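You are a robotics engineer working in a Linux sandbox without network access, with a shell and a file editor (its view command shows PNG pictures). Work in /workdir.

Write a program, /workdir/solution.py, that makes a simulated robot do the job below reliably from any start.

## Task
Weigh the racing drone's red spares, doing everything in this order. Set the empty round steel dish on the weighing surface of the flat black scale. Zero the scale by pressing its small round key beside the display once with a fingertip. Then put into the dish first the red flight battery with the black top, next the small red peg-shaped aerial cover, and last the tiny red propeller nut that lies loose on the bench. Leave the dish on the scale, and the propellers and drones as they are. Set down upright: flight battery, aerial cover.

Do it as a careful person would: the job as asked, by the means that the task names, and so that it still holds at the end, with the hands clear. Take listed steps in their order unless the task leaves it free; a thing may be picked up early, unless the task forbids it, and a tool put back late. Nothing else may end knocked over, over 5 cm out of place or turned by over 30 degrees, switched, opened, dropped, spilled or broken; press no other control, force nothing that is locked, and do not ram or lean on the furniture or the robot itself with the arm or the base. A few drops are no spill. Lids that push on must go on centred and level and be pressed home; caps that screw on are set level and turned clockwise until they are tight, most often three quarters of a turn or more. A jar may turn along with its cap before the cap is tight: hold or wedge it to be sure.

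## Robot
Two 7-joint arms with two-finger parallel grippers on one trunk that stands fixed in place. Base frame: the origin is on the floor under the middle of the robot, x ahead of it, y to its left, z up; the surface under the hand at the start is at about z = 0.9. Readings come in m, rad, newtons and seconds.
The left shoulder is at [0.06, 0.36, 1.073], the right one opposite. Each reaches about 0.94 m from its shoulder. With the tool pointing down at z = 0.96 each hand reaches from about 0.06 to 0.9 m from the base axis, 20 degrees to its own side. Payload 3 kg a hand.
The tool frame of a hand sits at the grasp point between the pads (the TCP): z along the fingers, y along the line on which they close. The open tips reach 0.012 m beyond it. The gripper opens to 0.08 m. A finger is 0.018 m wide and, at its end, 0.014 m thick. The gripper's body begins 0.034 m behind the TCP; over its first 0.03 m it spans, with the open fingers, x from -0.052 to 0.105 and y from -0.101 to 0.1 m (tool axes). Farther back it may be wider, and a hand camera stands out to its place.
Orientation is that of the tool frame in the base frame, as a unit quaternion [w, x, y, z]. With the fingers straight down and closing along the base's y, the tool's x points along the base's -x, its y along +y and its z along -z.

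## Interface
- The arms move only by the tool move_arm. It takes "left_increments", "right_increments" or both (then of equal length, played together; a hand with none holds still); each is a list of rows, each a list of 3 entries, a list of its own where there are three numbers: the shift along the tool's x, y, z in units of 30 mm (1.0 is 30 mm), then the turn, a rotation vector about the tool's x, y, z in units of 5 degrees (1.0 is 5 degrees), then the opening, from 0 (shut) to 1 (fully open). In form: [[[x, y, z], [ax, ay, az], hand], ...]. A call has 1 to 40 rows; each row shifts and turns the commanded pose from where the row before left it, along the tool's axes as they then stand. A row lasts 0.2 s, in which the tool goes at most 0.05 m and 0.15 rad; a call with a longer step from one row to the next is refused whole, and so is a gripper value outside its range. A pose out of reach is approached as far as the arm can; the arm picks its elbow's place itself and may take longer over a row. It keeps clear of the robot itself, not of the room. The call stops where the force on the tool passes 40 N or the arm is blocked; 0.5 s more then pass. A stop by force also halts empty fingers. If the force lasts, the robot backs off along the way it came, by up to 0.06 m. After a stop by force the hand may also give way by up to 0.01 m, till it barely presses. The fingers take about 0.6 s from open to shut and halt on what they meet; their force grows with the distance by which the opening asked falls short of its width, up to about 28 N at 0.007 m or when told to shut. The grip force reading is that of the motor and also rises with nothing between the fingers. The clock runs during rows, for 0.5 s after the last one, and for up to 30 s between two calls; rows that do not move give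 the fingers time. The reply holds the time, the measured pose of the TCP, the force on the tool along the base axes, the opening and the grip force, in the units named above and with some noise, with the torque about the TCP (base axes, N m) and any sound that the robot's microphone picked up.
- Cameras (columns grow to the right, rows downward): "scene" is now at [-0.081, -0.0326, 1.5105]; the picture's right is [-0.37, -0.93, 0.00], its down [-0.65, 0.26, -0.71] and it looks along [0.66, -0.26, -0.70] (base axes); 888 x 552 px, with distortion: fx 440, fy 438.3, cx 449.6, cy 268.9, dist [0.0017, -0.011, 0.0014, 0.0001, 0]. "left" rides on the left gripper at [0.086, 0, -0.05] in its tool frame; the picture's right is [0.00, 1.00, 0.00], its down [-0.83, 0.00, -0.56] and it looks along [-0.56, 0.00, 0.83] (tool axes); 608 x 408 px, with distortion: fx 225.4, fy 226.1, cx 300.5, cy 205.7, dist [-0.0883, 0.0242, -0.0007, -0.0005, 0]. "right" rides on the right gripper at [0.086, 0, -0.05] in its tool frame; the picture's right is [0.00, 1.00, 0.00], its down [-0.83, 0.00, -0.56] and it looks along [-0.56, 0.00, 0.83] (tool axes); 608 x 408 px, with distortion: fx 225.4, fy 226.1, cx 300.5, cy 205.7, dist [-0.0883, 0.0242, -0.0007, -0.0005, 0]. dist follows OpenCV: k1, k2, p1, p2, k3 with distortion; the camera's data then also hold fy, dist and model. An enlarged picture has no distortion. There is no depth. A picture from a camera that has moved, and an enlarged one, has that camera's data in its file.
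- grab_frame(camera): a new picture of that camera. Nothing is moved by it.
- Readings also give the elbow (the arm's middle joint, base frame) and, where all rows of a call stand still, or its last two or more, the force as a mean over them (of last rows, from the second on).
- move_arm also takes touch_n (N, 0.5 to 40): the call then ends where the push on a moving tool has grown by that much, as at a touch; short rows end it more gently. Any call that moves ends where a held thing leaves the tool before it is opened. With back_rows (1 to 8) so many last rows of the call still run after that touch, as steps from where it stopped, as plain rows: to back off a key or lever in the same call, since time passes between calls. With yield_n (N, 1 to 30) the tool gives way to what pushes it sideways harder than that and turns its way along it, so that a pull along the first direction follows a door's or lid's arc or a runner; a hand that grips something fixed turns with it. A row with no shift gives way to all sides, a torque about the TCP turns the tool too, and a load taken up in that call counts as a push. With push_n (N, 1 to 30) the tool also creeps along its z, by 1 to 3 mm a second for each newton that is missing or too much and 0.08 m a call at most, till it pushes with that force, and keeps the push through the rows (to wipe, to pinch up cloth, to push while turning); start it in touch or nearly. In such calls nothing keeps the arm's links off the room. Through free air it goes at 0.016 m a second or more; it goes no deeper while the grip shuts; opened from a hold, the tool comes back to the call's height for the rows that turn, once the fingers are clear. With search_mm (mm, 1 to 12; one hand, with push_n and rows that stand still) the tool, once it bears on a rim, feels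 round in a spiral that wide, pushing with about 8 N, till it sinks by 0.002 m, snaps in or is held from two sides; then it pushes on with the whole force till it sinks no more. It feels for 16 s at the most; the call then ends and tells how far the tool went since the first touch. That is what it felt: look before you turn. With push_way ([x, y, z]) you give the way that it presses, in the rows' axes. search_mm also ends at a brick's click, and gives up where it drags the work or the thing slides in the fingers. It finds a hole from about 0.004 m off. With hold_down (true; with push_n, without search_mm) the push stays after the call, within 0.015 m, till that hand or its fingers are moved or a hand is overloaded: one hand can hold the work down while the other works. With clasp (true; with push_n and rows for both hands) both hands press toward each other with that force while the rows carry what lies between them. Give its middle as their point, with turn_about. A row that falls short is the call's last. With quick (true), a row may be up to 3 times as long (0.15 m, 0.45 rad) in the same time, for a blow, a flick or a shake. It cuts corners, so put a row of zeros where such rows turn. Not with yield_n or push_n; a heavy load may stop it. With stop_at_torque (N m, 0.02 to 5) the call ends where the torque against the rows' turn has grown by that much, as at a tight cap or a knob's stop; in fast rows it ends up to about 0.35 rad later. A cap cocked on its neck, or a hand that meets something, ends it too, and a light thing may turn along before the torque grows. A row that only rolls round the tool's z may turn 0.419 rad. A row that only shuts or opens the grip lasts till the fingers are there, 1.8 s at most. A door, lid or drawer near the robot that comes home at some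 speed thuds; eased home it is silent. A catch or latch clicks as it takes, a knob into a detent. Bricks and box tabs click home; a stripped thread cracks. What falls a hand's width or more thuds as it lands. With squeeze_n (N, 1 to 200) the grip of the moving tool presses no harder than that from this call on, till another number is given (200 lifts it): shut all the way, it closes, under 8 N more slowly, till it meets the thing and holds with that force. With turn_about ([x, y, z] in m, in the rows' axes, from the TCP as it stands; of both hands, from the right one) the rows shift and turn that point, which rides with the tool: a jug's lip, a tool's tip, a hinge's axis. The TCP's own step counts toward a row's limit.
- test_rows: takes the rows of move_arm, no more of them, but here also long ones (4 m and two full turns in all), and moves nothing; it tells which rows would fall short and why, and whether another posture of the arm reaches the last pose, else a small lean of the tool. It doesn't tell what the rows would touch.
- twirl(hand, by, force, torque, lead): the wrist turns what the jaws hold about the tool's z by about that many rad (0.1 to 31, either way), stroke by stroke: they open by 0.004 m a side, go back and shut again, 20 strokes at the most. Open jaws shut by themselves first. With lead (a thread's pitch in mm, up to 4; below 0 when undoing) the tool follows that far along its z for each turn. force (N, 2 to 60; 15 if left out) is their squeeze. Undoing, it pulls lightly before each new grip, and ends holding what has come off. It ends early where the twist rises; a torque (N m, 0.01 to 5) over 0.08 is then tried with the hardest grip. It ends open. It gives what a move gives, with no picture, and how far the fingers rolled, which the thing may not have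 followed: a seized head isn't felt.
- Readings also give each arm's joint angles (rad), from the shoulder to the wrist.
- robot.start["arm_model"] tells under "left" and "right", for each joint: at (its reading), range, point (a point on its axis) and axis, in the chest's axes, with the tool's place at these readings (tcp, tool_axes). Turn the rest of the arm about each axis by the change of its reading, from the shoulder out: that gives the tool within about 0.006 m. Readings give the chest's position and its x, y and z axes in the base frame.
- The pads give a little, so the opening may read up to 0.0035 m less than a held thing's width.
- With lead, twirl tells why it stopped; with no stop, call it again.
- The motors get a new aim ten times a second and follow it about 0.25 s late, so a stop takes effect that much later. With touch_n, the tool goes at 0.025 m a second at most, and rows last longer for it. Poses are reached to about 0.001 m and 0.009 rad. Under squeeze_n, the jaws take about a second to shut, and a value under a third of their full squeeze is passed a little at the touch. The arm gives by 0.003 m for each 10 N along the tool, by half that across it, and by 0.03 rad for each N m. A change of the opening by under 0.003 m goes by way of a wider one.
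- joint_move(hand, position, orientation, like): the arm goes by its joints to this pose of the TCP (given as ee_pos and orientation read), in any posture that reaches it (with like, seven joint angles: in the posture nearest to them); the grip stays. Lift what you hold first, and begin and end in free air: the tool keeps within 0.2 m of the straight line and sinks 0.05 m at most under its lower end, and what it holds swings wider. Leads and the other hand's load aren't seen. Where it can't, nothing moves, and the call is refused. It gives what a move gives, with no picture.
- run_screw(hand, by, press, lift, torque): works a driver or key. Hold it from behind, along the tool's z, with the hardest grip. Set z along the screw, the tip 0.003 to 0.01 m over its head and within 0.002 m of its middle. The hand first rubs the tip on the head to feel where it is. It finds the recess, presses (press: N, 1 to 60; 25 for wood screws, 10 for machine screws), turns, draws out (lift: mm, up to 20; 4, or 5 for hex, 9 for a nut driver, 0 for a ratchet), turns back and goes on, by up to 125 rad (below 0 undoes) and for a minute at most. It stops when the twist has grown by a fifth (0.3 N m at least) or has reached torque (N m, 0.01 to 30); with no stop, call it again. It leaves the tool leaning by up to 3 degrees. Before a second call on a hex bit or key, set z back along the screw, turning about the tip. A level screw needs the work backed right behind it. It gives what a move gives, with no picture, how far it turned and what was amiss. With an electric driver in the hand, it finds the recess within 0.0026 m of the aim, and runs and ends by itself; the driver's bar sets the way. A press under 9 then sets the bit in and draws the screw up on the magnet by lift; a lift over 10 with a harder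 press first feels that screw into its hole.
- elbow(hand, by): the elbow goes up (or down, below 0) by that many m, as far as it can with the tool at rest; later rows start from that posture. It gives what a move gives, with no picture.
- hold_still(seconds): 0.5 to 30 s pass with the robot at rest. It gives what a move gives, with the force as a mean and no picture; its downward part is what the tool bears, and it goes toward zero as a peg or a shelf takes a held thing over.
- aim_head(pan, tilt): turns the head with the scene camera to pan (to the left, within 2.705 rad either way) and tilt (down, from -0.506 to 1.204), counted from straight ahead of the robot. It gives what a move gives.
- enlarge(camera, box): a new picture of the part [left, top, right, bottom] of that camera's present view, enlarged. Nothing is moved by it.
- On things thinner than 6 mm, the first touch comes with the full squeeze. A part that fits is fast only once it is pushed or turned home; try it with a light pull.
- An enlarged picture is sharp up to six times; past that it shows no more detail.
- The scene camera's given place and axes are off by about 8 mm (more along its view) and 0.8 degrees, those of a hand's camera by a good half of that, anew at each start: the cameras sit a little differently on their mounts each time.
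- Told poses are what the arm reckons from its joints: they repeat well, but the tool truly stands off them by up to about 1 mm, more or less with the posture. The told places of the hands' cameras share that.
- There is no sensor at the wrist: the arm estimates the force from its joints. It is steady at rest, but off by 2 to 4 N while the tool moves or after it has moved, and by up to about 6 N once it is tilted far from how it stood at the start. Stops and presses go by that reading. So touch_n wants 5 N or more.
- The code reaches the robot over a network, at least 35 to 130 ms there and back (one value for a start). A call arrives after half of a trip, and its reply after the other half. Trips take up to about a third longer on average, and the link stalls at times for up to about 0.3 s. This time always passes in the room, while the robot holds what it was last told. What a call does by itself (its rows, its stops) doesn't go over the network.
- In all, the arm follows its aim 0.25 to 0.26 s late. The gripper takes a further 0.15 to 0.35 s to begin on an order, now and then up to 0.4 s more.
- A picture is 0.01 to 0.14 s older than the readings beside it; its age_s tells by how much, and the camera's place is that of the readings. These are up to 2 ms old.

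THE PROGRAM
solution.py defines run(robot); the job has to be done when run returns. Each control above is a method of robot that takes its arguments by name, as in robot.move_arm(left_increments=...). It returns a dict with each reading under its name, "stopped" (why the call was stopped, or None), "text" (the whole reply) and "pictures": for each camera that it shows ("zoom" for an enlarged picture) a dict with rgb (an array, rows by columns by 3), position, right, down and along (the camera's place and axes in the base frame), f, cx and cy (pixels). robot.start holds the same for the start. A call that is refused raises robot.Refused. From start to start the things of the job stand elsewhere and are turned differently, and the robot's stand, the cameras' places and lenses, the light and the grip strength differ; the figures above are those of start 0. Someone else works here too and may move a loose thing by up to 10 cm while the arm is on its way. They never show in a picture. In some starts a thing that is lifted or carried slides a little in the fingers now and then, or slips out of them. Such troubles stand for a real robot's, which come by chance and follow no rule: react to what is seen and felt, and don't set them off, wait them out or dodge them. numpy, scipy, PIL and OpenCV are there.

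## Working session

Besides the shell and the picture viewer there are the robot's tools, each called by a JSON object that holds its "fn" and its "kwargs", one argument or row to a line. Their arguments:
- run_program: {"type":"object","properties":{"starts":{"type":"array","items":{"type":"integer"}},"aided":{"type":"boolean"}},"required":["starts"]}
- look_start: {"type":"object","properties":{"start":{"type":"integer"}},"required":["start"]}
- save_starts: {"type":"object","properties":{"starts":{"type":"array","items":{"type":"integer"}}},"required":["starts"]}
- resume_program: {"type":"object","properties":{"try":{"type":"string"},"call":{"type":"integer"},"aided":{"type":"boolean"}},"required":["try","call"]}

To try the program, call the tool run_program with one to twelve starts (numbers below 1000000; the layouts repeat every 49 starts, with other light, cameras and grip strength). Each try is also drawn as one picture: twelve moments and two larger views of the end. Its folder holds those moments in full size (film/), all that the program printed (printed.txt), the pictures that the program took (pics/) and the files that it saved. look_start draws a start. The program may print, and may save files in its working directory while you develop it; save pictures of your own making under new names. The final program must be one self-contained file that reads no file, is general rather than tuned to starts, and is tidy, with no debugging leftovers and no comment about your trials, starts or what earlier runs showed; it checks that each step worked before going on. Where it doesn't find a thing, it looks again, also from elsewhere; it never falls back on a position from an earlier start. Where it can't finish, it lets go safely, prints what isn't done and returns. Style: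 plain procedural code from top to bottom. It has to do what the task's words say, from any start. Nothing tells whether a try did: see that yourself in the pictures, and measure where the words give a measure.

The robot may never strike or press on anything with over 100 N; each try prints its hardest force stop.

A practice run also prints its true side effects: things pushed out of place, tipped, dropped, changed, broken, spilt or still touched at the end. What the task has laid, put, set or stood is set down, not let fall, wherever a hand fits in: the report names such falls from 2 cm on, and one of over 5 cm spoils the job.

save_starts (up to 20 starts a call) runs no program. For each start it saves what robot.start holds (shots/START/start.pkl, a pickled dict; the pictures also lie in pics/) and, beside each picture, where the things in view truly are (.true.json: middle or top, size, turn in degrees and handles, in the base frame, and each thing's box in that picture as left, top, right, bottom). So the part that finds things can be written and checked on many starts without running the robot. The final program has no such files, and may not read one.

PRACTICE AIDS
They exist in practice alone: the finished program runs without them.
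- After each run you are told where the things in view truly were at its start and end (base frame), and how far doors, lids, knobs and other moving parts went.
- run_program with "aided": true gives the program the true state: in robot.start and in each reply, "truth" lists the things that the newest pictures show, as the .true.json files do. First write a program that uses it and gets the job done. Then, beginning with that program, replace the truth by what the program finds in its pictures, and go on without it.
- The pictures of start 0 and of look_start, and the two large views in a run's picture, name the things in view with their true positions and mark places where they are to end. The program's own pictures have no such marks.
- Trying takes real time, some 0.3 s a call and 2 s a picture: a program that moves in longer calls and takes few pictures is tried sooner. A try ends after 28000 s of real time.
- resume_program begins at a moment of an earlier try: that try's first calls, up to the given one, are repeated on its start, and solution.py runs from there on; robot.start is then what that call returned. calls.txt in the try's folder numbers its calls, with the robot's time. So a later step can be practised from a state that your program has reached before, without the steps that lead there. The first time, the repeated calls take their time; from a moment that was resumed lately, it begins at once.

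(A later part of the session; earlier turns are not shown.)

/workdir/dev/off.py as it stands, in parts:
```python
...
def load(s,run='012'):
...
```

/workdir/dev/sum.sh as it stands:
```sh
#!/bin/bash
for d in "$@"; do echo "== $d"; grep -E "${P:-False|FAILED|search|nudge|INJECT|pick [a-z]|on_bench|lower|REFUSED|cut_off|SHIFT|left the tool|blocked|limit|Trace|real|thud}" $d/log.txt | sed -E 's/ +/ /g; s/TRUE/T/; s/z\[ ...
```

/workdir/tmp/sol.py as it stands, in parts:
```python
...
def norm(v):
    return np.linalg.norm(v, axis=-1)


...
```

{"fn": "run_program", "kwargs": {
  "starts": [15,44,18,19,20,21,22,24,26,27],
  "aided": true
}}

```text
start 15: the program ran to its end; ended at 1235 s after 747 calls; force stops 0; side effects: aerial mount tipped; picture: runs/036_start15/film.png
truly, at the start (base frame, m): steel parts dish middle [0.47, -0.22, 0.921], turned -90.0 degrees; kitchen scale pan top [0.432, 0.06, 0.918], turned 90.0 degrees; kitchen scale tare button middle [0.524, 0.109, 0.919], slid to -0.0 (shut 0.0, open 0.002); flight battery middle [0.616, -0.175, 0.939], turned -89.0 degrees; dish top [0.47, -0.22, 0.914], turned -90.0 degrees; aerial cover middle [0.927, 0.024, 0.914], turned -90.0 degrees; propeller nut middle [0.477, -0.076, 0.903], turned -90.0 degrees; propeller nut middle [0.521, 0.202, 1.072], turned -90.0 degrees; research drone rear right motor middle [0.521, 0.202, 1.054], turned to -0.0 degrees (shut 0.0, open 360.0); propeller nut middle [0.599, -0.325, 0.993], turned -90.0 degrees; large clockwise propeller middle [0.617, -0.333, 0.986], turned -22.0 degrees; survey drone front left motor middle [0.599, -0.325, 0.976], turned to 0.0 degrees (shut 0.0, open 360.0); propeller nut middle [0.389, -0.342, 0.993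], turned -90.0 degrees; propeller nut middle [0.755, 0.302, 1.07], turned -90.0 degrees; large anticlockwise propeller middle [0.372, -0.353, 0.986], turned -150.0 degrees; second research drone front right motor middle [0.755, 0.302, 1.052], turned to -0.0 degrees (shut 0.0, open 360.0)
truly, at the end (base frame, m): steel parts dish middle [0.47, -0.22, 0.921], turned -90.0 degrees; kitchen scale pan top [0.432, 0.06, 0.918], turned 90.0 degrees; kitchen scale tare button middle [0.524, 0.109, 0.919], slid to -0.0 (shut 0.0, open 0.002); flight battery middle [0.616, -0.175, 0.939], turned -89.0 degrees; dish top [0.47, -0.22, 0.914], turned -90.0 degrees; aerial cover middle [0.405, -0.081, 0.91], turned -160.0 degrees; propeller nut middle [0.477, -0.076, 0.903], turned -90.0 degrees; propeller nut middle [0.481, 0.512, 1.072], turned -90.0 degrees; research drone front left motor middle [0.481, 0.512, 1.054], turned to -0.0 degrees (shut 0.0, open 360.0); usb plug middle [0.398, 0.452, 1.019], turned -122.0 degrees; propeller nut middle [0.35, 0.283, 1.072], turned -84.0 degrees; usb plug middle [0.375, 0.436, 1.017], turned -122.0 degrees; usb plug middle [0.362, 0.42, 1.016], turned -122.0 degrees; research drone front right motor middle [0.35, 0.283, 1.054], turned to 5.8 degrees (shut 0.0, open 360.0); usb cable middle [0.337, 0.396, 1.006]; usb cable middle [0.359, 0.46, 0.997]
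truly, parts that move: kitchen scale tare button slides from 0 (shut) to 2 (open) mm: -0 at the start, -0 to -0 on the way, -0 at the end; research drone rear right motor turns from 0 (shut) to 360 (open) degrees: -0 at the start, -0 to -0 on the way, -0 at the end; survey drone front left motor turns from 0 (shut) to 360 (open) degrees: 0 at the start, 0 to 0 on the way, 0 at the end; second research drone front right motor turns from 0 (shut) to 360 (open) degrees: -0 at the start, -0 to -0 on the way, -0 at the end; survey drone front right motor turns from 0 (shut) to 360 (open) degrees: 0 at the start, 0 to 0 on the way, 0 at the end; research drone front left motor turns from 0 (shut) to 360 (open) degrees: -0 at the start, -0 to -0 on the way, -0 at the end; research drone front right motor turns from 0 (shut) to 360 (open) degrees: -0 at the start, -0 to 5.8 on the way, 5.8 at the end; research drone rear left motor turns from 0 (shut) to 360 (open) degrees: -0 at the start, -0 to -0 on the way, -0 at the end
The cover slipped from the fingers.
Stopped because the cover does not get to its place. Not done: dish onto the scale, zeroing, battery into the dish, cover into the dish, nut into the dish.

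start 44: the program ran to its end; ended at 346 s after 233 calls; force stops 0; side effects: none; picture: runs/036_start44/film.png
truly, at the start (base frame, m): steel parts dish middle [0.42, -0.27, 0.921], turned -90.0 degrees; kitchen scale pan top [0.382, 0.01, 0.918], turned 90.0 degrees; kitchen scale tare button middle [0.474, 0.058, 0.919], slid to -0.0 (shut 0.0, open 0.002); flight battery middle [0.567, -0.287, 0.939], turned -92.0 degrees; dish top [0.42, -0.27, 0.914], turned -90.0 degrees; aerial cover middle [0.877, -0.027, 0.914], turned -90.0 degrees; propeller nut middle [0.427, -0.126, 0.903], turned -90.0 degrees; research drone rear right motor middle [0.471, 0.151, 1.054], turned to -0.0 degrees (shut 0.0, open 360.0); propeller nut middle [0.3, 0.233, 1.072], turned -90.0 degrees; research drone front right motor middle [0.3, 0.233, 1.054], turned to -0.0 degrees (shut 0.0, open 360.0); propeller nut middle [0.548, -0.375, 0.993], turned -90.0 degrees; large clockwise propeller middle [0.566, -0.383, 0.986], turned -22.0 degrees; kitchen scale middle [0.4, 0.01, 0.909], turned 90.0 degrees; survey drone front left motor middle [0.548, -0.375, 0.976], turned to 0.0 degrees (shut 0.0, open 360.0); survey drone middle [0.461, -0.529, 1.004], turned -90.0 degrees; propeller nut middle [0.339, -0.393, 0.993], turned -90.0 degrees
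truly, at the end (base frame, m): steel parts dish middle [0.382, 0.008, 0.939], turned -57.0 degrees; kitchen scale pan top [0.382, 0.01, 0.918], turned 90.0 degrees; kitchen scale tare button middle [0.474, 0.058, 0.919], slid to -0.0 (shut 0.0, open 0.002); flight battery middle [0.355, 0.025, 0.971], turned -50.0 degrees; dish top [0.382, 0.008, 0.932], turned -57.0 degrees; aerial cover middle [0.411, 0.028, 0.946], turned 109.0 degrees; propeller nut middle [0.39, -0.027, 0.935], turned -90.0 degrees; propeller nut middle [0.43, 0.462, 1.072], turned -90.0 degrees; research drone front left motor middle [0.43, 0.462, 1.054], turned to -0.0 degrees (shut 0.0, open 360.0); usb plug middle [0.348, 0.402, 1.019], turned -122.0 degrees; usb plug middle [0.325, 0.386, 1.017], turned -122.0 degrees; usb plug middle [0.312, 0.369, 1.016], turned -122.0 degrees; propeller nut middle [0.339, -0.393, 0.993], turned -90.0 degrees; usb cable middle [0.309, 0.409, 0.997]; large anticlockwise propeller middle [0.322, -0.403, 0.986], turned -150.0 degrees; research drone middle [0.449, 0.307, 1.032], turned -90.0 degrees
truly, parts that move: kitchen scale tare button slides from 0 (shut) to 2 (open) mm: -0 at the start, -0 to 1.5 on the way, -0 at the end; research drone rear right motor turns from 0 (shut) to 360 (open) degrees: -0 at the start, -0 to -0 on the way, -0 at the end; research drone front right motor turns from 0 (shut) to 360 (open) degrees: -0 at the start, -0 to -0 on the way, -0 at the end; survey drone front left motor turns from 0 (shut) to 360 (open) degrees: 0 at the start, 0 to 0 on the way, 0 at the end; research drone front left motor turns from 0 (shut) to 360 (open) degrees: -0 at the start, -0 to -0 on the way, -0 at the end; survey drone front right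 motor turns from 0 (shut) to 360 (open) degrees: 0 at the start, 0 to 0 on the way, 0 at the end; research drone rear left motor turns from 0 (shut) to 360 (open) degrees: -0 at the start, -0 to -0 on the way, -0 at the end; second research drone front right motor turns from 0 (shut) to 360 (open) degrees: -0 at the start, -0 to -0 on the way, -0 at the end

start 18: the program did not end by itself; ended at 96 s after 103 calls; force stops 0; side effects: none; picture: runs/036_start18/film.png
truly, at the start (base frame, m): steel parts dish middle [0.42, -0.22, 0.921], turned -90.0 degrees; kitchen scale pan top [0.382, 0.06, 0.918], turned 90.0 degrees; kitchen scale tare button middle [0.474, 0.109, 0.919], slid to -0.0 (shut 0.0, open 0.002); flight battery middle [0.586, -0.264, 0.939], turned 143.0 degrees; dish top [0.42, -0.22, 0.914], turned -90.0 degrees; aerial cover middle [0.877, 0.024, 0.914], turned -90.0 degrees; propeller nut middle [0.427, -0.076, 0.903], turned -90.0 degrees; propeller nut middle [0.471, 0.202, 1.072], turned -90.0 degrees; research drone rear right motor middle [0.471, 0.202, 1.054], turned to -0.0 degrees (shut 0.0, open 360.0); propeller nut middle [0.339, -0.342, 0.993], turned -90.0 degrees; large anticlockwise propeller middle [0.322, -0.353, 0.986], turned -150.0 degrees; propeller nut middle [0.549, -0.325, 0.993], turned -90.0 degrees; large clockwise propeller middle [0.567, -0.333, 0.986], turned -22.0 degrees; survey drone front right motor middle [0.339, -0.342, 0.976], turned to 0.0 degrees (shut 0.0, open 360.0); survey drone front left motor middle [0.549, -0.325, 0.976], turned to 0.0 degrees (shut 0.0, open 360.0); survey drone middle [0.461, -0.478, 1.004], turned -90.0 degrees
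truly, at the end (base frame, m): steel parts dish middle [0.42, -0.22, 0.921], turned -90.0 degrees; kitchen scale pan top [0.382, 0.06, 0.918], turned 90.0 degrees; kitchen scale tare button middle [0.474, 0.109, 0.919], slid to -0.0 (shut 0.0, open 0.002); flight battery middle [0.586, -0.264, 0.939], turned 143.0 degrees; dish top [0.42, -0.22, 0.914], turned -90.0 degrees; aerial cover middle [0.877, 0.024, 0.914], turned -90.0 degrees; propeller nut middle [0.427, -0.076, 0.903], turned -90.0 degrees; propeller nut middle [0.43, 0.512, 1.072], turned -90.0 degrees; research drone front left motor middle [0.43, 0.512, 1.054], turned to -0.0 degrees (shut 0.0, open 360.0); propeller nut middle [0.595, 0.422, 1.072], turned -90.0 degrees; usb plug middle [0.348, 0.452, 1.019], turned -122.0 degrees; usb plug middle [0.325, 0.436, 1.017], turned -122.0 degrees; research drone rear left motor middle [0.595, 0.422, 1.054], turned to -0.0 degrees (shut 0.0, open 360.0); propeller nut middle [0.3, 0.283, 1.072], turned -90.0 degrees; usb plug middle [0.312, 0.419, 1.016], turned -122.0 degrees; research drone middle [0.448, 0.357, 1.032], turned -90.0 degrees
truly, parts that move: kitchen scale tare button slides from 0 (shut) to 2 (open) mm: -0 at the start, -0 to -0 on the way, -0 at the end; research drone rear right motor turns from 0 (shut) to 360 (open) degrees: -0 at the start, -0 to -0 on the way, -0 at the end; survey drone front right motor turns from 0 (shut) to 360 (open) degrees: 0 at the start, 0 to 0 on the way, 0 at the end; survey drone front left motor turns from 0 (shut) to 360 (open) degrees: 0 at the start, 0 to 0 on the way, 0 at the end; research drone front left motor turns from 0 (shut) to 360 (open) degrees: -0 at the start, -0 to -0 on the way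, -0 at the end; research drone rear left motor turns from 0 (shut) to 360 (open) degrees: -0 at the start, -0 to -0 on the way, -0 at the end; research drone front right motor turns from 0 (shut) to 360 (open) degrees: -0 at the start, -0 to -0 on the way, -0 at the end; second research drone front right motor turns from 0 (shut) to 360 (open) degrees: -0 at the start, -0 to -0 on the way, -0 at the end

start 19: the program ran to its end; ended at 346 s after 242 calls; force stops 0; side effects: none; picture: runs/036_start19/film.png
truly, at the start (base frame, m): steel parts dish middle [0.42, -0.22, 0.921], turned -90.0 degrees; kitchen scale pan top [0.382, 0.06, 0.918], turned 90.0 degrees; kitchen scale tare button middle [0.474, 0.108, 0.919], slid to -0.0 (shut 0.0, open 0.002); flight battery middle [0.593, -0.171, 0.939], turned 65.0 degrees; dish top [0.42, -0.22, 0.914], turned -90.0 degrees; aerial cover middle [0.877, 0.023, 0.914], turned -90.0 degrees; propeller nut middle [0.427, -0.076, 0.903], turned -90.0 degrees; propeller nut middle [0.548, -0.325, 0.993], turned -90.0 degrees; large clockwise propeller middle [0.566, -0.333, 0.986], turned -22.0 degrees; propeller nut middle [0.705, 0.302, 1.07], turned -90.0 degrees; survey drone front left motor middle [0.548, -0.325, 0.976], turned to 0.0 degrees (shut 0.0, open 360.0); second research drone front right motor middle [0.705, 0.302, 1.052], turned to -0.0 degrees (shut 0.0, open 360.0); propeller nut middle [0.471, 0.201, 1.072], turned -90.0 degrees; research drone rear right motor middle [0.471, 0.201, 1.054], turned to -0.0 degrees (shut 0.0, open 360.0); survey drone middle [0.461, -0.479, 1.004], turned -90.0 degrees; medium anticlockwise propeller middle [0.633, 0.063, 0.904],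 turned -105.0 degrees
truly, at the end (base frame, m): steel parts dish middle [0.384, 0.06, 0.939], turned -66.0 degrees; kitchen scale pan top [0.382, 0.06, 0.918], turned 90.0 degrees; kitchen scale tare button middle [0.474, 0.108, 0.919], slid to -0.0 (shut 0.0, open 0.002); flight battery middle [0.356, 0.082, 0.971], turned 101.0 degrees; dish top [0.384, 0.06, 0.932], turned -66.0 degrees; aerial cover middle [0.414, 0.081, 0.946], turned 100.0 degrees; propeller nut middle [0.383, 0.023, 0.935], turned -81.0 degrees; propeller nut middle [0.43, 0.512, 1.072], turned -90.0 degrees; research drone front left motor middle [0.43, 0.512, 1.054], turned to -0.0 degrees (shut 0.0, open 360.0); usb plug middle [0.348, 0.452, 1.019], turned -122.0 degrees; research drone rear left motor middle [0.595, 0.422, 1.054], turned to -0.0 degrees (shut 0.0, open 360.0); usb plug middle [0.325, 0.436, 1.017], turned -122.0 degrees; propeller nut middle [0.3, 0.283, 1.072], turned -90.0 degrees; usb plug middle [0.312, 0.419, 1.016], turned -122.0 degrees; research drone middle [0.449, 0.357, 1.032], turned -90.0 degrees; research drone front right motor middle [0.3, 0.283, 1.054], turned to -0.0 degrees (shut 0.0, open 360.0)
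truly, parts that move: kitchen scale tare button slides from 0 (shut) to 2 (open) mm: -0 at the start, -0 to 1.6 on the way, -0 at the end; survey drone front left motor turns from 0 (shut) to 360 (open) degrees: 0 at the start, 0 to 0 on the way, 0 at the end; second research drone front right motor turns from 0 (shut) to 360 (open) degrees: -0 at the start, -0 to -0 on the way, -0 at the end; research drone rear right motor turns from 0 (shut) to 360 (open) degrees: -0 at the start, -0 to -0 on the way, -0 at the end; research drone front left motor turns from 0 (shut) to 360 (open) degrees: -0 at the start, -0 to -0 on the way, -0 at the end; survey drone front right motor turns from 0 (shut) to 360 (open) degrees: 0 at the start, 0 to 0 on the way, 0 at the end; research drone front right motor turns from 0 (shut) to 360 (open) degrees: -0 at the start, -0 to -0 on the way, -0 at the end; research drone rear left motor turns from 0 (shut) to 360 (open) degrees: -0 at the start, -0 to -0 on the way, -0 at the end

start 20: the program ran to its end; ended at 781 s after 441 calls; force stops 22, the hardest at 68 N; side effects: aerial mount tipped; aerial mount was dropped, not set down; aerial cover was let fall 6 cm into its place; picture: runs/036_start20/film.png
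truly, at the start (base frame, m): steel parts dish middle [0.42, -0.22, 0.921], turned -90.0 degrees; kitchen scale pan top [0.382, 0.06, 0.918], turned 90.0 degrees; kitchen scale tare button middle [0.474, 0.109, 0.919], slid to -0.0 (shut 0.0, open 0.002); flight battery middle [0.611, -0.212, 0.939], turned 4.0 degrees; dish top [0.42, -0.22, 0.914], turned -90.0 degrees; aerial cover middle [0.877, 0.024, 0.914], turned -90.0 degrees; propeller nut middle [0.427, -0.076, 0.903], turned -90.0 degrees; propeller nut middle [0.705, 0.302, 1.07], turned -90.0 degrees; second research drone front right motor middle [0.705, 0.302, 1.052], turned to -0.0 degrees (shut 0.0, open 360.0); propeller nut middle [0.549, -0.325, 0.993], turned -90.0 degrees; large clockwise propeller middle [0.567, -0.333, 0.986], turned -22.0 degrees; survey drone front left motor middle [0.549, -0.325, 0.976], turned to 0.0 degrees (shut 0.0, open 360.0); propeller nut middle [0.471, 0.202, 1.072], turned -90.0 degrees; research drone rear right motor middle [0.471, 0.202, 1.054], turned to -0.0 degrees (shut 0.0, open 360.0); propeller nut middle [0.339, -0.342, 0.993], turned -90.0 degrees; large anticlockwise propeller middle [0.322, -0.353, 0.986], turned -150.0 degrees
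truly, at the end (base frame, m): steel parts dish middle [0.388, 0.063, 0.939], turned -57.0 degrees; kitchen scale pan top [0.382, 0.06, 0.918], turned 90.0 degrees; kitchen scale tare button middle [0.474, 0.109, 0.919], slid to -0.0 (shut 0.0, open 0.002); flight battery middle [0.377, 0.089, 0.971], turned 56.0 degrees; dish top [0.388, 0.063, 0.932], turned -57.0 degrees; aerial cover middle [0.342, 0.086, 0.942], turned -21.0 degrees; propeller nut middle [0.427, -0.076, 0.903], turned -90.0 degrees; propeller nut middle [0.43, 0.512, 1.072], turned -90.0 degrees; research drone front left motor middle [0.43, 0.512, 1.054], turned to -0.0 degrees (shut 0.0, open 360.0); propeller nut middle [0.595, 0.422, 1.072], turned -90.0 degrees; usb plug middle [0.348, 0.452, 1.019], turned -122.0 degrees; research drone rear left motor middle [0.595, 0.422, 1.054], turned to -0.0 degrees (shut 0.0, open 360.0); usb plug middle [0.325, 0.436, 1.017], turned -122.0 degrees; propeller nut middle [0.3, 0.283, 1.072], turned -90.0 degrees; usb plug middle [0.312, 0.419, 1.016], turned -122.0 degrees; research drone middle [0.448, 0.357, 1.032], turned -90.0 degrees
truly, parts that move: kitchen scale tare button slides from 0 (shut) to 2 (open) mm: -0 at the start, -0 to 1.4 on the way, -0 at the end; second research drone front right motor turns from 0 (shut) to 360 (open) degrees: -0 at the start, -0 to -0 on the way, -0 at the end; survey drone front left motor turns from 0 (shut) to 360 (open) degrees: 0 at the start, 0 to 0 on the way, 0 at the end; research drone rear right motor turns from 0 (shut) to 360 (open) degrees: -0 at the start, -0 to -0 on the way, -0 at the end; survey drone front right motor turns from 0 (shut) to 360 (open) degrees: 0 at the start, 0 to 0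 on the way, 0 at the end; research drone front left motor turns from 0 (shut) to 360 (open) degrees: -0 at the start, -0 to -0 on the way, -0 at the end; research drone rear left motor turns from 0 (shut) to 360 (open) degrees: -0 at the start, -0 to -0 on the way, -0 at the end; research drone front right motor turns from 0 (shut) to 360 (open) degrees: -0 at the start, -0 to -0 on the way, -0 at the end
The battery slipped from the fingers.
The cover slipped from the fingers.
Stopped because the cover is nowhere to be seen. Not done: cover into the dish, nut into the dish.

start 21: the program ran to its end; ended at 450 s after 280 calls; force stops 0; side effects: none; picture: runs/036_start21/film.png
truly, at the start (base frame, m): steel parts dish middle [0.37, -0.22, 0.921], turned -90.0 degrees; kitchen scale pan top [0.332, 0.06, 0.918], turned 90.0 degrees; kitchen scale tare button middle [0.424, 0.109, 0.919], slid to -0.0 (shut 0.0, open 0.002); flight battery middle [0.492, -0.248, 0.939], turned -154.0 degrees; dish top [0.37, -0.22, 0.914], turned -90.0 degrees; aerial cover middle [0.827, 0.024, 0.914], turned -90.0 degrees; propeller nut middle [0.377, -0.076, 0.903], turned -90.0 degrees; propeller nut middle [0.655, 0.302, 1.07], turned -90.0 degrees; second research drone front right motor middle [0.655, 0.302, 1.052], turned to -0.0 degrees (shut 0.0, open 360.0); propeller nut middle [0.421, 0.201, 1.072], turned -90.0 degrees; research drone rear right motor middle [0.421, 0.201, 1.054], turned to -0.0 degrees (shut 0.0, open 360.0); propeller nut middle [0.499, -0.325, 0.993], turned -90.0 degrees; large clockwise propeller middle [0.517, -0.333, 0.986], turned -22.0 degrees; survey drone front left motor middle [0.499, -0.325, 0.976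], turned to 0.0 degrees (shut 0.0, open 360.0); medium anticlockwise propeller middle [0.583, 0.064, 0.904], turned -105.0 degrees; medium anticlockwise propeller middle [0.682, 0.134, 0.904], turned -68.0 degrees
truly, at the end (base frame, m): steel parts dish middle [0.332, 0.059, 0.939], turned -67.0 degrees; kitchen scale pan top [0.332, 0.06, 0.918], turned 90.0 degrees; kitchen scale tare button middle [0.424, 0.109, 0.919], slid to -0.0 (shut 0.0, open 0.002); flight battery middle [0.298, 0.07, 0.971], turned 110.0 degrees; dish top [0.332, 0.059, 0.932], turned -67.0 degrees; aerial cover middle [0.363, 0.058, 0.946], turned 8.0 degrees; propeller nut middle [0.34, 0.021, 0.935], turned -91.0 degrees; propeller nut middle [0.383, 0.512, 1.072], turned -90.0 degrees; research drone front left motor middle [0.383, 0.512, 1.054], turned to 0.0 degrees (shut 0.0, open 360.0); propeller nut middle [0.546, 0.42, 1.072], turned -90.0 degrees; research drone rear left motor middle [0.546, 0.42, 1.054], turned to -0.0 degrees (shut 0.0, open 360.0); usb plug middle [0.299, 0.452, 1.019], turned -122.0 degrees; research drone middle [0.4, 0.357, 1.032], turned -90.0 degrees; usb cable middle [0.318, 0.474, 1.004]; usb plug middle [0.277, 0.436, 1.017], turned -122.0 degrees; propeller nut middle [0.251, 0.283, 1.072], turned -90.0 degrees
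truly, parts that move: kitchen scale tare button slides from 0 (shut) to 2 (open) mm: -0 at the start, -0 to 1.6 on the way, -0 at the end; second research drone front right motor turns from 0 (shut) to 360 (open) degrees: -0 at the start, -0 to -0 on the way, -0 at the end; research drone rear right motor turns from 0 (shut) to 360 (open) degrees: -0 at the start, -0 to -0 on the way, -0 at the end; survey drone front left motor turns from 0 (shut) to 360 (open) degrees: 0 at the start, 0 to 0 on the way, 0 at the end; research drone rear left motor turns from 0 (shut) to 360 (open) degrees: -0 at the start, -0 to -0 on the way, -0 at the end; far racing drone rear right motor turns from 0 (shut) to 360 (open) degrees: -0 at the start, -0 to -0 on the way, -0 at the end; far racing drone front right motor turns from 0 (shut) to 360 (open) degrees: -0 at the start, -0 to -0 on the way, -0 at the end; research drone front right motor turns from 0 (shut) to 360 (open) degrees: -0 at the start, -0 to -0 on the way, -0 at the end
The battery slipped from the fingers.

start 22: the program did not end by itself; ended at 100 s after 103 calls; force stops 0; side effects: none; picture: runs/036_start22/film.png
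truly, at the start (base frame, m): steel parts dish middle [0.42, -0.22, 0.921], turned -90.0 degrees; kitchen scale pan top [0.382, 0.06, 0.918], turned 90.0 degrees; kitchen scale tare button middle [0.474, 0.109, 0.919], slid to -0.0 (shut 0.0, open 0.002); flight battery middle [0.584, -0.185, 0.939], turned -25.0 degrees; dish top [0.42, -0.22, 0.914], turned -90.0 degrees; aerial cover middle [0.877, 0.024, 0.914], turned -90.0 degrees; propeller nut middle [0.427, -0.076, 0.903], turned -90.0 degrees; propeller nut middle [0.471, 0.202, 1.072], turned -90.0 degrees; research drone rear right motor middle [0.471, 0.202, 1.054], turned to -0.0 degrees (shut 0.0, open 360.0); propeller nut middle [0.705, 0.302, 1.07], turned -90.0 degrees; second research drone front right motor middle [0.705, 0.302, 1.052], turned to -0.0 degrees (shut 0.0, open 360.0); propeller nut middle [0.595, 0.422, 1.072], turned -90.0 degrees; propeller nut middle [0.339, -0.342, 0.993], turned -90.0 degrees; large anticlockwise propeller middle [0.322, -0.353, 0.986], turned -150.0 degrees; propeller nut middle [0.549, -0.325, 0.993], turned -90.0 degrees; research drone rear left motor middle [0.595, 0.422, 1.054], turned to -0.0 degrees (shut 0.0, open 360.0)
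truly, at the end (base frame, m): steel parts dish middle [0.42, -0.22, 0.921], turned -90.0 degrees; kitchen scale pan top [0.382, 0.06, 0.918], turned 90.0 degrees; kitchen scale tare button middle [0.474, 0.109, 0.919], slid to -0.0 (shut 0.0, open 0.002); flight battery middle [0.584, -0.185, 0.939], turned -25.0 degrees; dish top [0.42, -0.22, 0.914], turned -90.0 degrees; aerial cover middle [0.877, 0.024, 0.914], turned -90.0 degrees; propeller nut middle [0.427, -0.076, 0.903], turned -90.0 degrees; propeller nut middle [0.43, 0.512, 1.072], turned -90.0 degrees; research drone front left motor middle [0.43, 0.512, 1.054], turned to -0.0 degrees (shut 0.0, open 360.0); propeller nut middle [0.595, 0.422, 1.072], turned -90.0 degrees; usb plug middle [0.348, 0.452, 1.019], turned -122.0 degrees; research drone rear left motor middle [0.595, 0.422, 1.054], turned to -0.0 degrees (shut 0.0, open 360.0); usb plug middle [0.325, 0.436, 1.017], turned -122.0 degrees; propeller nut middle [0.3, 0.283, 1.072], turned -90.0 degrees; usb plug middle [0.312, 0.419, 1.016], turned -122.0 degrees; research drone middle [0.448, 0.357, 1.032], turned -90.0 degrees
truly, parts that move: kitchen scale tare button slides from 0 (shut) to 2 (open) mm: -0 at the start, -0 to -0 on the way, -0 at the end; research drone rear right motor turns from 0 (shut) to 360 (open) degrees: -0 at the start, -0 to -0 on the way, -0 at the end; second research drone front right motor turns from 0 (shut) to 360 (open) degrees: -0 at the start, -0 to -0 on the way, -0 at the end; research drone rear left motor turns from 0 (shut) to 360 (open) degrees: -0 at the start, -0 to -0 on the way, -0 at the end; research drone front left motor turns from 0 (shut) to 360 (open) degrees: -0 at the start, -0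 to -0 on the way, -0 at the end; survey drone front right motor turns from 0 (shut) to 360 (open) degrees: 0 at the start, 0 to 0 on the way, 0 at the end; survey drone front left motor turns from 0 (shut) to 360 (open) degrees: 0 at the start, 0 to 0 on the way, 0 at the end; research drone front right motor turns from 0 (shut) to 360 (open) degrees: -0 at the start, -0 to -0 on the way, -0 at the end

start 24: the program ran to its end; ended at 341 s after 225 calls; force stops 0; side effects: none; picture: runs/036_start24/film.png
truly, at the start (base frame, m): steel parts dish middle [0.37, -0.22, 0.921], turned -90.0 degrees; kitchen scale pan top [0.332, 0.06, 0.918], turned 90.0 degrees; kitchen scale tare button middle [0.424, 0.109, 0.919], slid to -0.0 (shut 0.0, open 0.002); flight battery middle [0.535, -0.234, 0.939], turned 39.0 degrees; dish top [0.37, -0.22, 0.914], turned -90.0 degrees; aerial cover middle [0.827, 0.024, 0.914], turned -90.0 degrees; propeller nut middle [0.377, -0.076, 0.903], turned -90.0 degrees; propeller nut middle [0.416, 0.199, 1.072], turned -92.0 degrees; research drone rear right motor middle [0.416, 0.199, 1.054], turned to 0.0 degrees (shut 0.0, open 360.0); propeller nut middle [0.655, 0.302, 1.07], turned -90.0 degrees; second research drone front right motor middle [0.655, 0.302, 1.052], turned to -0.0 degrees (shut 0.0, open 360.0); large clockwise propeller middle [0.517, -0.333, 0.986], turned -22.0 degrees; survey drone front left motor middle [0.499, -0.325, 0.976], turned to 0.0 degrees (shut 0.0, open 360.0); propeller nut middle [0.813, -0.208, 0.936], turned -90.0 degrees; propeller nut middle [0.546, 0.416, 1.072], turned -92.0 degrees; sensor frame middle [0.715, -0.593, 0.953], turned -90.0 degrees
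truly, at the end (base frame, m): steel parts dish middle [0.331, 0.056, 0.939], turned -42.0 degrees; kitchen scale pan top [0.332, 0.06, 0.918], turned 90.0 degrees; kitchen scale tare button middle [0.424, 0.109, 0.919], slid to -0.0 (shut 0.0, open 0.002); flight battery middle [0.301, 0.07, 0.971], turned 85.0 degrees; dish top [0.331, 0.056, 0.932], turned -42.0 degrees; aerial cover middle [0.359, 0.075, 0.946], turned 130.0 degrees; propeller nut middle [0.33, 0.019, 0.935], turned -103.0 degrees; propeller nut middle [0.384, 0.511, 1.072], turned -92.0 degrees; research drone front left motor middle [0.384, 0.511, 1.054], turned to -0.0 degrees (shut 0.0, open 360.0); propeller nut middle [0.546, 0.416, 1.072], turned -92.0 degrees; research drone rear left motor middle [0.546, 0.416, 1.054], turned to -0.0 degrees (shut 0.0, open 360.0); usb plug middle [0.3, 0.453, 1.019], turned -124.0 degrees; research drone middle [0.398, 0.355, 1.032], turned -92.0 degrees; usb plug middle [0.277, 0.438, 1.017], turned -123.0 degrees; propeller nut middle [0.248, 0.285, 1.072], turned -92.0 degrees; usb plug middle [0.263, 0.421, 1.016], turned -124.0 degrees
truly, parts that move: kitchen scale tare button slides from 0 (shut) to 2 (open) mm: -0 at the start, -0 to 1.6 on the way, -0 at the end; research drone rear right motor turns from 0 (shut) to 360 (open) degrees: 0 at the start, 0 to 0 on the way, 0 at the end; second research drone front right motor turns from 0 (shut) to 360 (open) degrees: -0 at the start, -0 to -0 on the way, -0 at the end; survey drone front left motor turns from 0 (shut) to 360 (open) degrees: 0 at the start, 0 to 0 on the way, 0 at the end; research drone rear left motor turns from 0 (shut) to 360 (open) degrees: -0 at the start, -0 to -0 on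 the way, -0 at the end; far racing drone rear right motor turns from 0 (shut) to 360 (open) degrees: -0 at the start, -0 to -0 on the way, -0 at the end; far racing drone front right motor turns from 0 (shut) to 360 (open) degrees: -0 at the start, -0 to -0 on the way, -0 at the end; research drone front left motor turns from 0 (shut) to 360 (open) degrees: -0 at the start, -0 to -0 on the way, -0 at the end

start 26: the program ran to its end; ended at 561 s after 329 calls; force stops 0; side effects: none; picture: runs/036_start26/film.png
truly, at the start (base frame, m): steel parts dish middle [0.42, -0.22, 0.921], turned -90.0 degrees; kitchen scale pan top [0.382, 0.06, 0.918], turned 90.0 degrees; kitchen scale tare button middle [0.474, 0.109, 0.919], slid to -0.0 (shut 0.0, open 0.002); flight battery middle [0.577, -0.176, 0.939], turned 155.0 degrees; dish top [0.42, -0.22, 0.914], turned -90.0 degrees; aerial cover middle [0.877, 0.024, 0.914], turned -90.0 degrees; propeller nut middle [0.427, -0.076, 0.903], turned -90.0 degrees; propeller nut middle [0.471, 0.202, 1.072], turned -90.0 degrees; research drone rear right motor middle [0.471, 0.202, 1.054], turned to -0.0 degrees (shut 0.0, open 360.0); propeller nut middle [0.549, -0.325, 0.993], turned -90.0 degrees; large clockwise propeller middle [0.567, -0.333, 0.986], turned -22.0 degrees; survey drone front left motor middle [0.549, -0.325, 0.976], turned to 0.0 degrees (shut 0.0, open 360.0); propeller nut middle [0.339, -0.342, 0.993], turned -90.0 degrees; propeller nut middle [0.705, 0.302, 1.07], turned -90.0 degrees; survey drone middle [0.461, -0.478, 1.004], turned -90.0 degrees; large anticlockwise propeller middle [0.322, -0.353, 0.986], turned -150.0 degrees
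truly, at the end (base frame, m): steel parts dish middle [0.38, 0.069, 0.939], turned -49.0 degrees; kitchen scale pan top [0.38, 0.067, 0.918], turned 94.0 degrees; kitchen scale tare button middle [0.468, 0.121, 0.919], slid to -0.0 (shut 0.0, open 0.002); flight battery middle [0.357, 0.089, 0.971], turned -163.0 degrees; dish top [0.38, 0.069, 0.932], turned -49.0 degrees; aerial cover middle [0.413, 0.054, 0.946], turned 44.0 degrees; propeller nut middle [0.384, 0.036, 0.936], turned 159.0 degrees; propeller nut middle [0.43, 0.512, 1.072], turned -90.0 degrees; research drone front left motor middle [0.43, 0.512, 1.054], turned to -0.0 degrees (shut 0.0, open 360.0); usb plug middle [0.348, 0.452, 1.019], turned -122.0 degrees; research drone rear left motor middle [0.595, 0.422, 1.054], turned to -0.0 degrees (shut 0.0, open 360.0); usb plug middle [0.325, 0.436, 1.017], turned -122.0 degrees; propeller nut middle [0.3, 0.283, 1.072], turned -90.0 degrees; usb plug middle [0.312, 0.419, 1.016], turned -122.0 degrees; research drone middle [0.448, 0.357, 1.032], turned -90.0 degrees; research drone front right motor middle [0.3, 0.283, 1.054], turned to -0.0 degrees (shut 0.0, open 360.0)
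truly, parts that move: kitchen scale tare button slides from 0 (shut) to 2 (open) mm: -0 at the start, -0 to 1.5 on the way, -0 at the end; research drone rear right motor turns from 0 (shut) to 360 (open) degrees: -0 at the start, -0 to -0 on the way, -0 at the end; survey drone front left motor turns from 0 (shut) to 360 (open) degrees: 0 at the start, -41 to 0 on the way, -41 at the end; survey drone front right motor turns from 0 (shut) to 360 (open) degrees: 0 at the start, 0 to 0 on the way, 0 at the end; research drone rear left motor turns from 0 (shut) to 360 (open) degrees: -0 at the start, -0 to -0 on the way, -0 at the end; research drone front right motor turns from 0 (shut) to 360 (open) degrees: -0 at the start, -0 to -0 on the way, -0 at the end; research drone front left motor turns from 0 (shut) to 360 (open) degrees: -0 at the start, -0 to -0 on the way, -0 at the end; second research drone front right motor turns from 0 (shut) to 360 (open) degrees: -0 at the start, -0 to -0 on the way, -0 at the end
The nut slipped from the fingers.
The nut slipped from the fingers.

start 27: the program ran to its end; ended at 341 s after 231 calls; force stops 0; side effects: none; picture: runs/036_start27/film.png
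truly, at the start (base frame, m): steel parts dish middle [0.42, -0.22, 0.921], turned -90.0 degrees; kitchen scale pan top [0.382, 0.06, 0.918], turned 90.0 degrees; kitchen scale tare button middle [0.474, 0.108, 0.919], slid to -0.0 (shut 0.0, open 0.002); flight battery middle [0.584, -0.256, 0.939], turned 42.0 degrees; dish top [0.42, -0.22, 0.914], turned -90.0 degrees; aerial cover middle [0.877, 0.023, 0.914], turned -90.0 degrees; propeller nut middle [0.427, -0.076, 0.903], turned -90.0 degrees; propeller nut middle [0.548, -0.325, 0.993], turned -90.0 degrees; large clockwise propeller middle [0.566, -0.333, 0.986], turned -22.0 degrees; survey drone front left motor middle [0.548, -0.325, 0.976], turned to 0.0 degrees (shut 0.0, open 360.0); propeller nut middle [0.471, 0.201, 1.072], turned -90.0 degrees; research drone rear right motor middle [0.471, 0.201, 1.054], turned to -0.0 degrees (shut 0.0, open 360.0); propeller nut middle [0.339, -0.343, 0.993], turned -90.0 degrees; large anticlockwise propeller middle [0.322, -0.353, 0.986], turned -150.0 degrees; survey drone middle [0.461, -0.479, 1.004], turned -90.0 degrees; survey drone front right motor middle [0.339, -0.343, 0.976], turned to 0.0 degrees (shut 0.0, open 360.0)
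truly, at the end (base frame, m): steel parts dish middle [0.386, 0.063, 0.939], turned -65.0 degrees; kitchen scale pan top [0.382, 0.06, 0.918], turned 90.0 degrees; kitchen scale tare button middle [0.474, 0.108, 0.919], slid to -0.0 (shut 0.0, open 0.002); flight battery middle [0.357, 0.082, 0.971], turned 92.0 degrees; dish top [0.386, 0.063, 0.932], turned -65.0 degrees; aerial cover middle [0.42, 0.052, 0.946], turned 46.0 degrees; propeller nut middle [0.383, 0.023, 0.935], turned -80.0 degrees; propeller nut middle [0.43, 0.512, 1.072], turned -90.0 degrees; research drone front left motor middle [0.43, 0.512, 1.054], turned to -0.0 degrees (shut 0.0, open 360.0); usb plug middle [0.348, 0.452, 1.019], turned -122.0 degrees; usb plug middle [0.325, 0.436, 1.017], turned -122.0 degrees; research drone rear left motor middle [0.595, 0.422, 1.054], turned to -0.0 degrees (shut 0.0, open 360.0); propeller nut middle [0.3, 0.283, 1.072], turned -90.0 degrees; usb plug middle [0.312, 0.419, 1.016], turned -122.0 degrees; research drone middle [0.449, 0.357, 1.032], turned -90.0 degrees; research drone front right motor middle [0.3, 0.283, 1.054], turned to -0.0 degrees (shut 0.0, open 360.0)
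truly, parts that move: kitchen scale tare button slides from 0 (shut) to 2 (open) mm: -0 at the start, -0 to 2 on the way, -0 at the end; survey drone front left motor turns from 0 (shut) to 360 (open) degrees: 0 at the start, 0 to 0 on the way, 0 at the end; research drone rear right motor turns from 0 (shut) to 360 (open) degrees: -0 at the start, -0 to -0 on the way, -0 at the end; survey drone front right motor turns from 0 (shut) to 360 (open) degrees: 0 at the start, 0 to 0 on the way, 0 at the end; research drone front left motor turns from 0 (shut) to 360 (open) degrees: -0 at the start, -0 to -0 on the way, -0 at the end; research drone rear left motor turns from 0 (shut) to 360 (open) degrees: -0 at the start, -0 to -0 on the way, -0 at the end; research drone front right motor turns from 0 (shut) to 360 (open) degrees: -0 at the start, -0 to -0 on the way, -0 at the end; second research drone front right motor turns from 0 (shut) to 360 (open) degrees: -0 at the start, -0 to -0 on the way, -0 at the end
```

```bash
cd /workdir; for s in 18 22; do ls runs/036_start$s; cat runs/036_start$s/printed.txt | tail -5; tail -4 runs/036_start$s/log.txt | cut -c1-150; tail -2 runs/036_start$s/calls.txt | cut -c1-150; done; grep -h real runs/036_*/log.txt; free -m; cat /sys/fs/cgroup/memory.events /sys/fs/cgroup/memory.max /sys/fs/cgroup/memory.peak 2>/dev/null
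```

```text
calls.txt
film
film.png
log.txt
pics
printed.txt
solution.py
   83 snap -> view 30 right
   86 snap -> view 31 right
   89 snap -> view 32 right
   91 snap -> view 33 right
102 91.1 s grab_frame
103 95.8 s move_arm
calls.txt
film
film.png
log.txt
pics
printed.txt
solution.py
   87 snap -> view 30 right
   89 snap -> view 31 right
   92 snap -> view 32 right
   95 snap -> view 33 right
102 94.7 s grab_frame
103 100.0 s move_arm
 1235 real 1866 cpu 163
  346 real 627 cpu 58
  781 real 1293 cpu 116
  450 real 714 cpu 68
  341 real 627 cpu 58
  560 real 968 cpu 78
  341 real 687 cpu 60
  346 real 628 cpu 56
               total        used        free      shared  buff/cache   available
Mem:            3984         354        3518          13         343        3630
Swap:              0           0           0
```

```bash
cd /workdir; dev/sum.sh runs/036_start20 | head -60 | cut -c1-200
```

```text
== runs/036_start20
 98 cut_off -> False [0.58 0.59]
 98 pick dish r [0.3975, -0.1548, 0.93] y-162 l0 b17 s0 [141 224 244 135 124 95 34 10]
 142 SHIFT steel parts dish [0.42, -0.22, 0.921] [0.424, -0.217, 0.921] 0
 151 lower [143 234 254 179 100 77 53 20]
 182 pick battery r [0.6107, -0.2168, 0.969] y94 l0 b0 s0 [142 229 179 142 129 91 19 20]
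 201 #142 m r [0.5544, -0.1507, 0.9927] y103 l-0 b-0 s0 sw-1 q4 2.21 gap 0.0 F [-1.0, -0.7, 0.3] stopped in row 9 (right hand): the held thing left the tool
 201 travel -> FAILED r [0.3605, 0.0792, 1.0215] y137 l-0 b-0 s0
 201 put -> False
 201 search battery
 216 pick battery r [0.6002, -0.2001, 0.969] y97 l0 b0 s0 [142 229 184 147 135 92 28 29]
 241 lower [142 229 248 217 149 79 42 37]
 252 pick cover r [0.8768, 0.0226, 0.926] y-164 l36 b4 s0 [111 68 52 67 50 55 19 6]
 288 #192 m r [0.3607, 0.0948, 1.0218] y125 l36 b3 s0 sw2 q4 1.88 gap 0.0241 F [1.4, -0.2, 3.7] stopped in row 40 (right hand): the force on the tool passed its limit at 
 290 #193 m r [0.3584, 0.098, 1.0216] y126 l36 b3 s0 sw2 q4 1.87 gap 0.0241 F [0.3, -0.5, 4.7] stopped in row 3 (right hand): the force on the tool passed its limit at 55
 292 #194 m r [0.3571, 0.1002, 1.0203] y126 l35 b3 s0 sw1 q4 1.87 gap 0.0241 F [-0.6, -0.4, 5.1] stopped in row 3 (right hand): the force on the tool passed its limit at 
 292 travel -> FAILED r [0.3624, 0.0888, 0.9771] y126 l35 b4 s0
 294 #195 m r [0.356, 0.1046, 1.0168] y126 l35 b3 s0 sw1 q4 1.85 gap 0.0241 F [-0.4, -0.2, 5.0] stopped in row 3 (right hand): the force on the tool passed its limit at 4
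 294 SHIFT flight battery [0.36, 0.083, 0.971] [0.362, 0.072, 0.971] 0
 300 lower [141 225 256 123 70 40 29 7]
 312 pick cover r [0.3831, -0.1604, 0.92] y130 l20 b0 s0 [140 224 247 117 98 65 42 6]
 333 #216 m r [0.3569, 0.0836, 1.0219] y150 l20 b-0 s0 sw0 q4 2.19 gap 0.0245 F [-1.0, 0.0, 3.4] stopped in row 25 (right hand): the force on the tool passed its limit at
 335 #217 m r [0.3566, 0.0851, 1.0215] y150 l20 b0 s0 sw0 q4 2.18 gap 0.0245 F [-1.1, 0.1, 2.7] stopped in row 3 (right hand): the force on the tool passed its limit at 4
 337 #218 m r [0.3552, 0.0874, 1.0205] y149 l20 b1 s0 sw0 q4 2.16 gap 0.0245 F [-0.4, 0.4, -1.0] stopped in row 3 (right hand): the force on the tool passed its limit at 
 337 travel -> FAILED r [0.3569, 0.0811, 0.9705] y150 l20 b0 s0
 343 lower [140 223 247 109 97 57 31 6]
 354 pick cover r [0.382, -0.1517, 0.92] y120 l27 b0 s0 [141 224 251 137 83 53 40 6]
 375 #238 m r [0.3529, 0.0663, 1.0221] y-180 l27 b-1 s0 sw-0 q4 2.41 gap 0.0241 F [-1.2, -1.0, 2.6] stopped in row 23 (right hand): the force on the tool passed its limit
 377 #239 m r [0.3516, 0.0691, 1.021] y-180 l27 b-2 s0 sw-0 q4 2.42 gap 0.0245 F [-1.9, -2.3, 3.2] stopped in row 3 (right hand): the force on the tool passed its limit a
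 379 #240 m r [0.3513, 0.0706, 1.0215] y-180 l28 b-2 s0 sw-0 q4 2.41 gap 0.0245 F [-3.0, -4.2, 5.9] stopped in row 3 (right hand): the force on the tool passed its limit 
 379 travel -> FAILED r [0.3524, 0.0631, 0.9705] y-180 l27 b-0 s0
 385 lower [142 227 204 55 73 55 36 6]
 396 pick cover r [0.4845, -0.1432, 0.9201] y105 l20 b0 s0 [142 229 219 106 95 67 36 6]
 418 #260 m r [0.36, 0.0912, 1.019] y135 l20 b-1 s0 sw-1 q4 2.09 gap 0.0245 F [0.0, 1.1, 1.7] stopped in row 24 (right hand): the force on the tool passed its limit at 46
 420 #261 m r [0.3602, 0.093, 1.0188] y135 l20 b-1 s0 sw-1 q4 2.08 gap 0.0245 F [-0.2, -1.4, 2.7] stopped in row 3 (right hand): the force on the tool passed its limit at
 422 #262 m r [0.3591, 0.0953, 1.0177] y135 l20 b-1 s0 sw-1 q4 2.08 gap 0.0245 F [-1.0, -0.8, 2.3] stopped in row 3 (right hand): the force on the tool passed its limit a
 422 travel -> FAILED r [0.3628, 0.0883, 0.9703] y135 l20 b0 s0
 428 lower [140 224 249 129 94 64 43 6]
 439 pick cover r [0.3765, -0.1545, 0.92] y59 l21 b0 s0 [142 226 238 153 93 63 36 6]
 459 #282 m r [0.3671, -0.052, 0.9856] y98 l21 b-0 s0 sw1 q4 2.38 gap 0.0 F [-1.0, 1.3, 0.2] stopped in row 12 (right hand): the held thing left the tool
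 459 travel -> FAILED r [0.3568, 0.0811, 0.971] y149 l21 b0 s0
 459 put -> False
 459 search cover
 475 pick cover r [0.3687, -0.0923, 0.9209] y-149 l18 b-0 s0 [140 224 247 117 90 66 19 7]
 497 SHIFT flight battery [0.366, 0.073, 0.971] [0.377, 0.083, 0.972] 0
 502 #302 m r [0.353, 0.0579, 1.0178] y-158 l19 b-3 s0 sw-0 q4 2.49 gap 0.0238 F [-1.7, -2.4, -0.5] stopped in row 21 (right hand): the force on the tool passed its limit
 507 #303 m r [0.3541, 0.0577, 1.0164] y-158 l19 b-2 s0 sw-0 q4 2.48 gap 0.0238 F [-0.4, -0.7, 2.7] stopped in row 13 (right hand): the force on the tool passed its limit
 511 #304 m r [0.3528, 0.0578, 1.015] y-158 l19 b-2 s0 sw-0 q4 2.50 gap 0.0238 F [-0.9, -2.8, 2.7] stopped in row 14 (right hand): the force on the tool passed its limit 
 511 travel -> FAILED r [0.3532, 0.0538, 0.972] y-159 l18 b-0 s0
 517 lower [142 227 205 70 66 66 40 6]
 528 pick cover r [0.492, -0.1427, 0.92] y132 l22 b0 s0 [142 228 216 114 93 66 35 6]
 550 #324 m r [0.3561, 0.0867, 1.0185] y152 l22 b-2 s0 sw-0 q4 2.21 gap 0.0248 F [0.9, -1.1, 1.2] stopped in row 26 (right hand): the force on the tool passed its limit a
 552 #325 m r [0.356, 0.09, 1.017] y153 l22 b-3 s0 sw-0 q4 2.22 gap 0.0248 F [-1.6, -0.8, 1.6] stopped in row 3 (right hand): the force on the tool passed its limit at 45
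 555 #326 m r [0.3547, 0.0953, 1.0186] y153 l23 b-5 s0 sw-0 q4 2.23 gap 0.0245 F [-1.6, -1.3, 4.0] stopped in row 3 (right hand): the force on the tool passed its limit a
 555 travel -> FAILED r [0.3572, 0.0809, 0.9709] y152 l22 b-0 s0
 557 #327 m r [0.3537, 0.0971, 1.0179] y153 l23 b-5 s0 sw-0 q4 2.22 gap 0.0245 F [-1.1, -0.7, 4.2] stopped in row 3 (right hand): the force on the tool passed its limit a
 559 #328 m r [0.3529, 0.0991, 1.0175] y153 l24 b-5 s0 sw-0 q4 2.22 gap 0.0245 F [-0.5, 0.1, 5.0] stopped in row 3 (right hand): the force on the tool passed its limit at
 561 #329 m r [0.3528, 0.1011, 1.017] y153 l25 b-5 s0 sw-1 q4 2.21 gap 0.0245 F [-0.8, 0.4, 6.7] stopped in row 3 (right hand): the force on the tool passed its limit at 
 561 travel -> FAILED r [0.3803, -0.1523, 0.9389] y132 l22 b-0 s0
 565 SHIFT aerial cover [0.346, 0.088, 0.942] [0.342, 0.086, 0.942] 102
```

View /workdir/tmp/map.png

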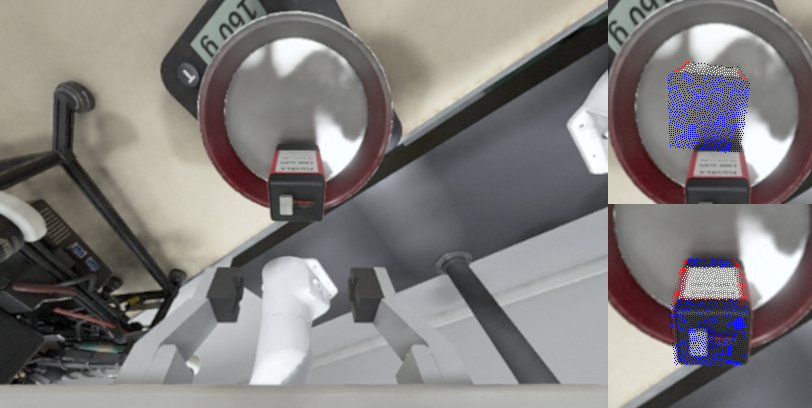

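```bash
cd /workdir; cat > dev/motor.py <<'E'
import pickle,sys,numpy as np
for r in sys.argv[1:]:
    try:V=pickle.load(open(r+'/views.pkl','rb'))[0]
    except Exception:continue
    out=[]
    for i in range(1,len(V)):
        for n,t in V[i][1].items():
            o=V[i-1][1].get(n)
            if o and 'motor' in n:
                d=np.linalg.norm(np.subtract(o['centre'],t['centre']))
                if d>.0015 or abs(o.get('now',0)-t.get('now',0))>1:out.append('v%d %s %.0fmm %.0fdeg'%(i,n.replace(' drone','').replace(' motor',''),d*1e3,t.get('now',0)-o.get('now',0)))
    if out:print(r[5:],'; '.join(out[:4]))
E
python dev/motor.py runs/036_*; grep -vE 'accept|travel -> ok|plan_tr' runs/036_start26/log.txt | awk '$1>=318 && $1<=346' | sed -E 's/ +/ /g; s/; the commanded.*//' | cut -c1-150
```

```text
036_start15 v40 research front right 0mm 6deg
036_start26 v47 survey front left 6mm -41deg; v57 survey front right 4mm 0deg
 319 #201 m l [0.413, 0.0438, 0.9774] y-36 l34 b3 s0 sw4 q4 1.95 gap 0.0208 F [0.4, 0.3, 1.4] 
 319 lower [110 179 159 177 105 64 17 6]
 320 HELD cover [0.413 0.044 0.967] TRUE [0.414, 0.045, 0.966] yaw 40.0 tilt 0 foot 0.952
 320 snap -> view 54 left
 320 snap -> view 55 scene
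 324 #205 m l [0.4134, 0.0438, 0.9576] y-36 l34 b3 s0 sw5 q4 1.96 gap 0.0208 F [0.3, -1.3, 1.5] stopped in row 13 (left hand): the force on the tool c
 325 #206 m l [0.4134, 0.0438, 0.9576] y-36 l34 b3 s0 sw5 q4 1.96 gap 0.0267 F [0.1, -1.2, 0.9] 
 327 #207 m l [0.4134, 0.0438, 0.9576] y-36 l34 b3 s0 sw5 q4 1.96 gap 0.0337 F [0.2, -1.0, 0.5] 
 329 #208 m l [0.4129, 0.0435, 1.037] y-36 l34 b3 s0 sw4 q4 1.88 gap 0.0337 F [-0.7, -0.2, 0.0] 
 329 put -> True
 330 snap -> view 56 left
 330 pick nut l [0.4258, -0.078, 0.9141] y-116 l8 b0 s0 [109 178 162 109 98 56 14 6]
 330 route -> None z 1.04 [111 180 173 187 202 115 56 26] 
 337 #211 m l [0.4247, -0.0785, 0.9842] y-116 l8 b0 s0 sw1 q4 2.04 gap 0.0254 F [-0.7, 0.4, 0.0] 
 338 snap -> view 57 left
 341 #214 m l [0.4256, -0.0773, 0.9344] y-116 l8 b0 s0 sw2 q4 2.08 gap 0.0254 F [-0.6, -0.9, 1.1] 
 342 snap -> view 58 left
 344 #217 m l [0.4258, -0.0775, 0.9136] y-116 l8 b-0 s0 sw3 q4 2.09 gap 0.0254 F [1.2, -1.7, 0.2] 
 346 #218 m l [0.4258, -0.0776, 0.9132] y-116 l8 b-0 s0 sw3 q4 2.09 gap 0.0254 F [0.4, -0.7, 1.0] stopped in row 5 (left hand): the force on the tool 
```

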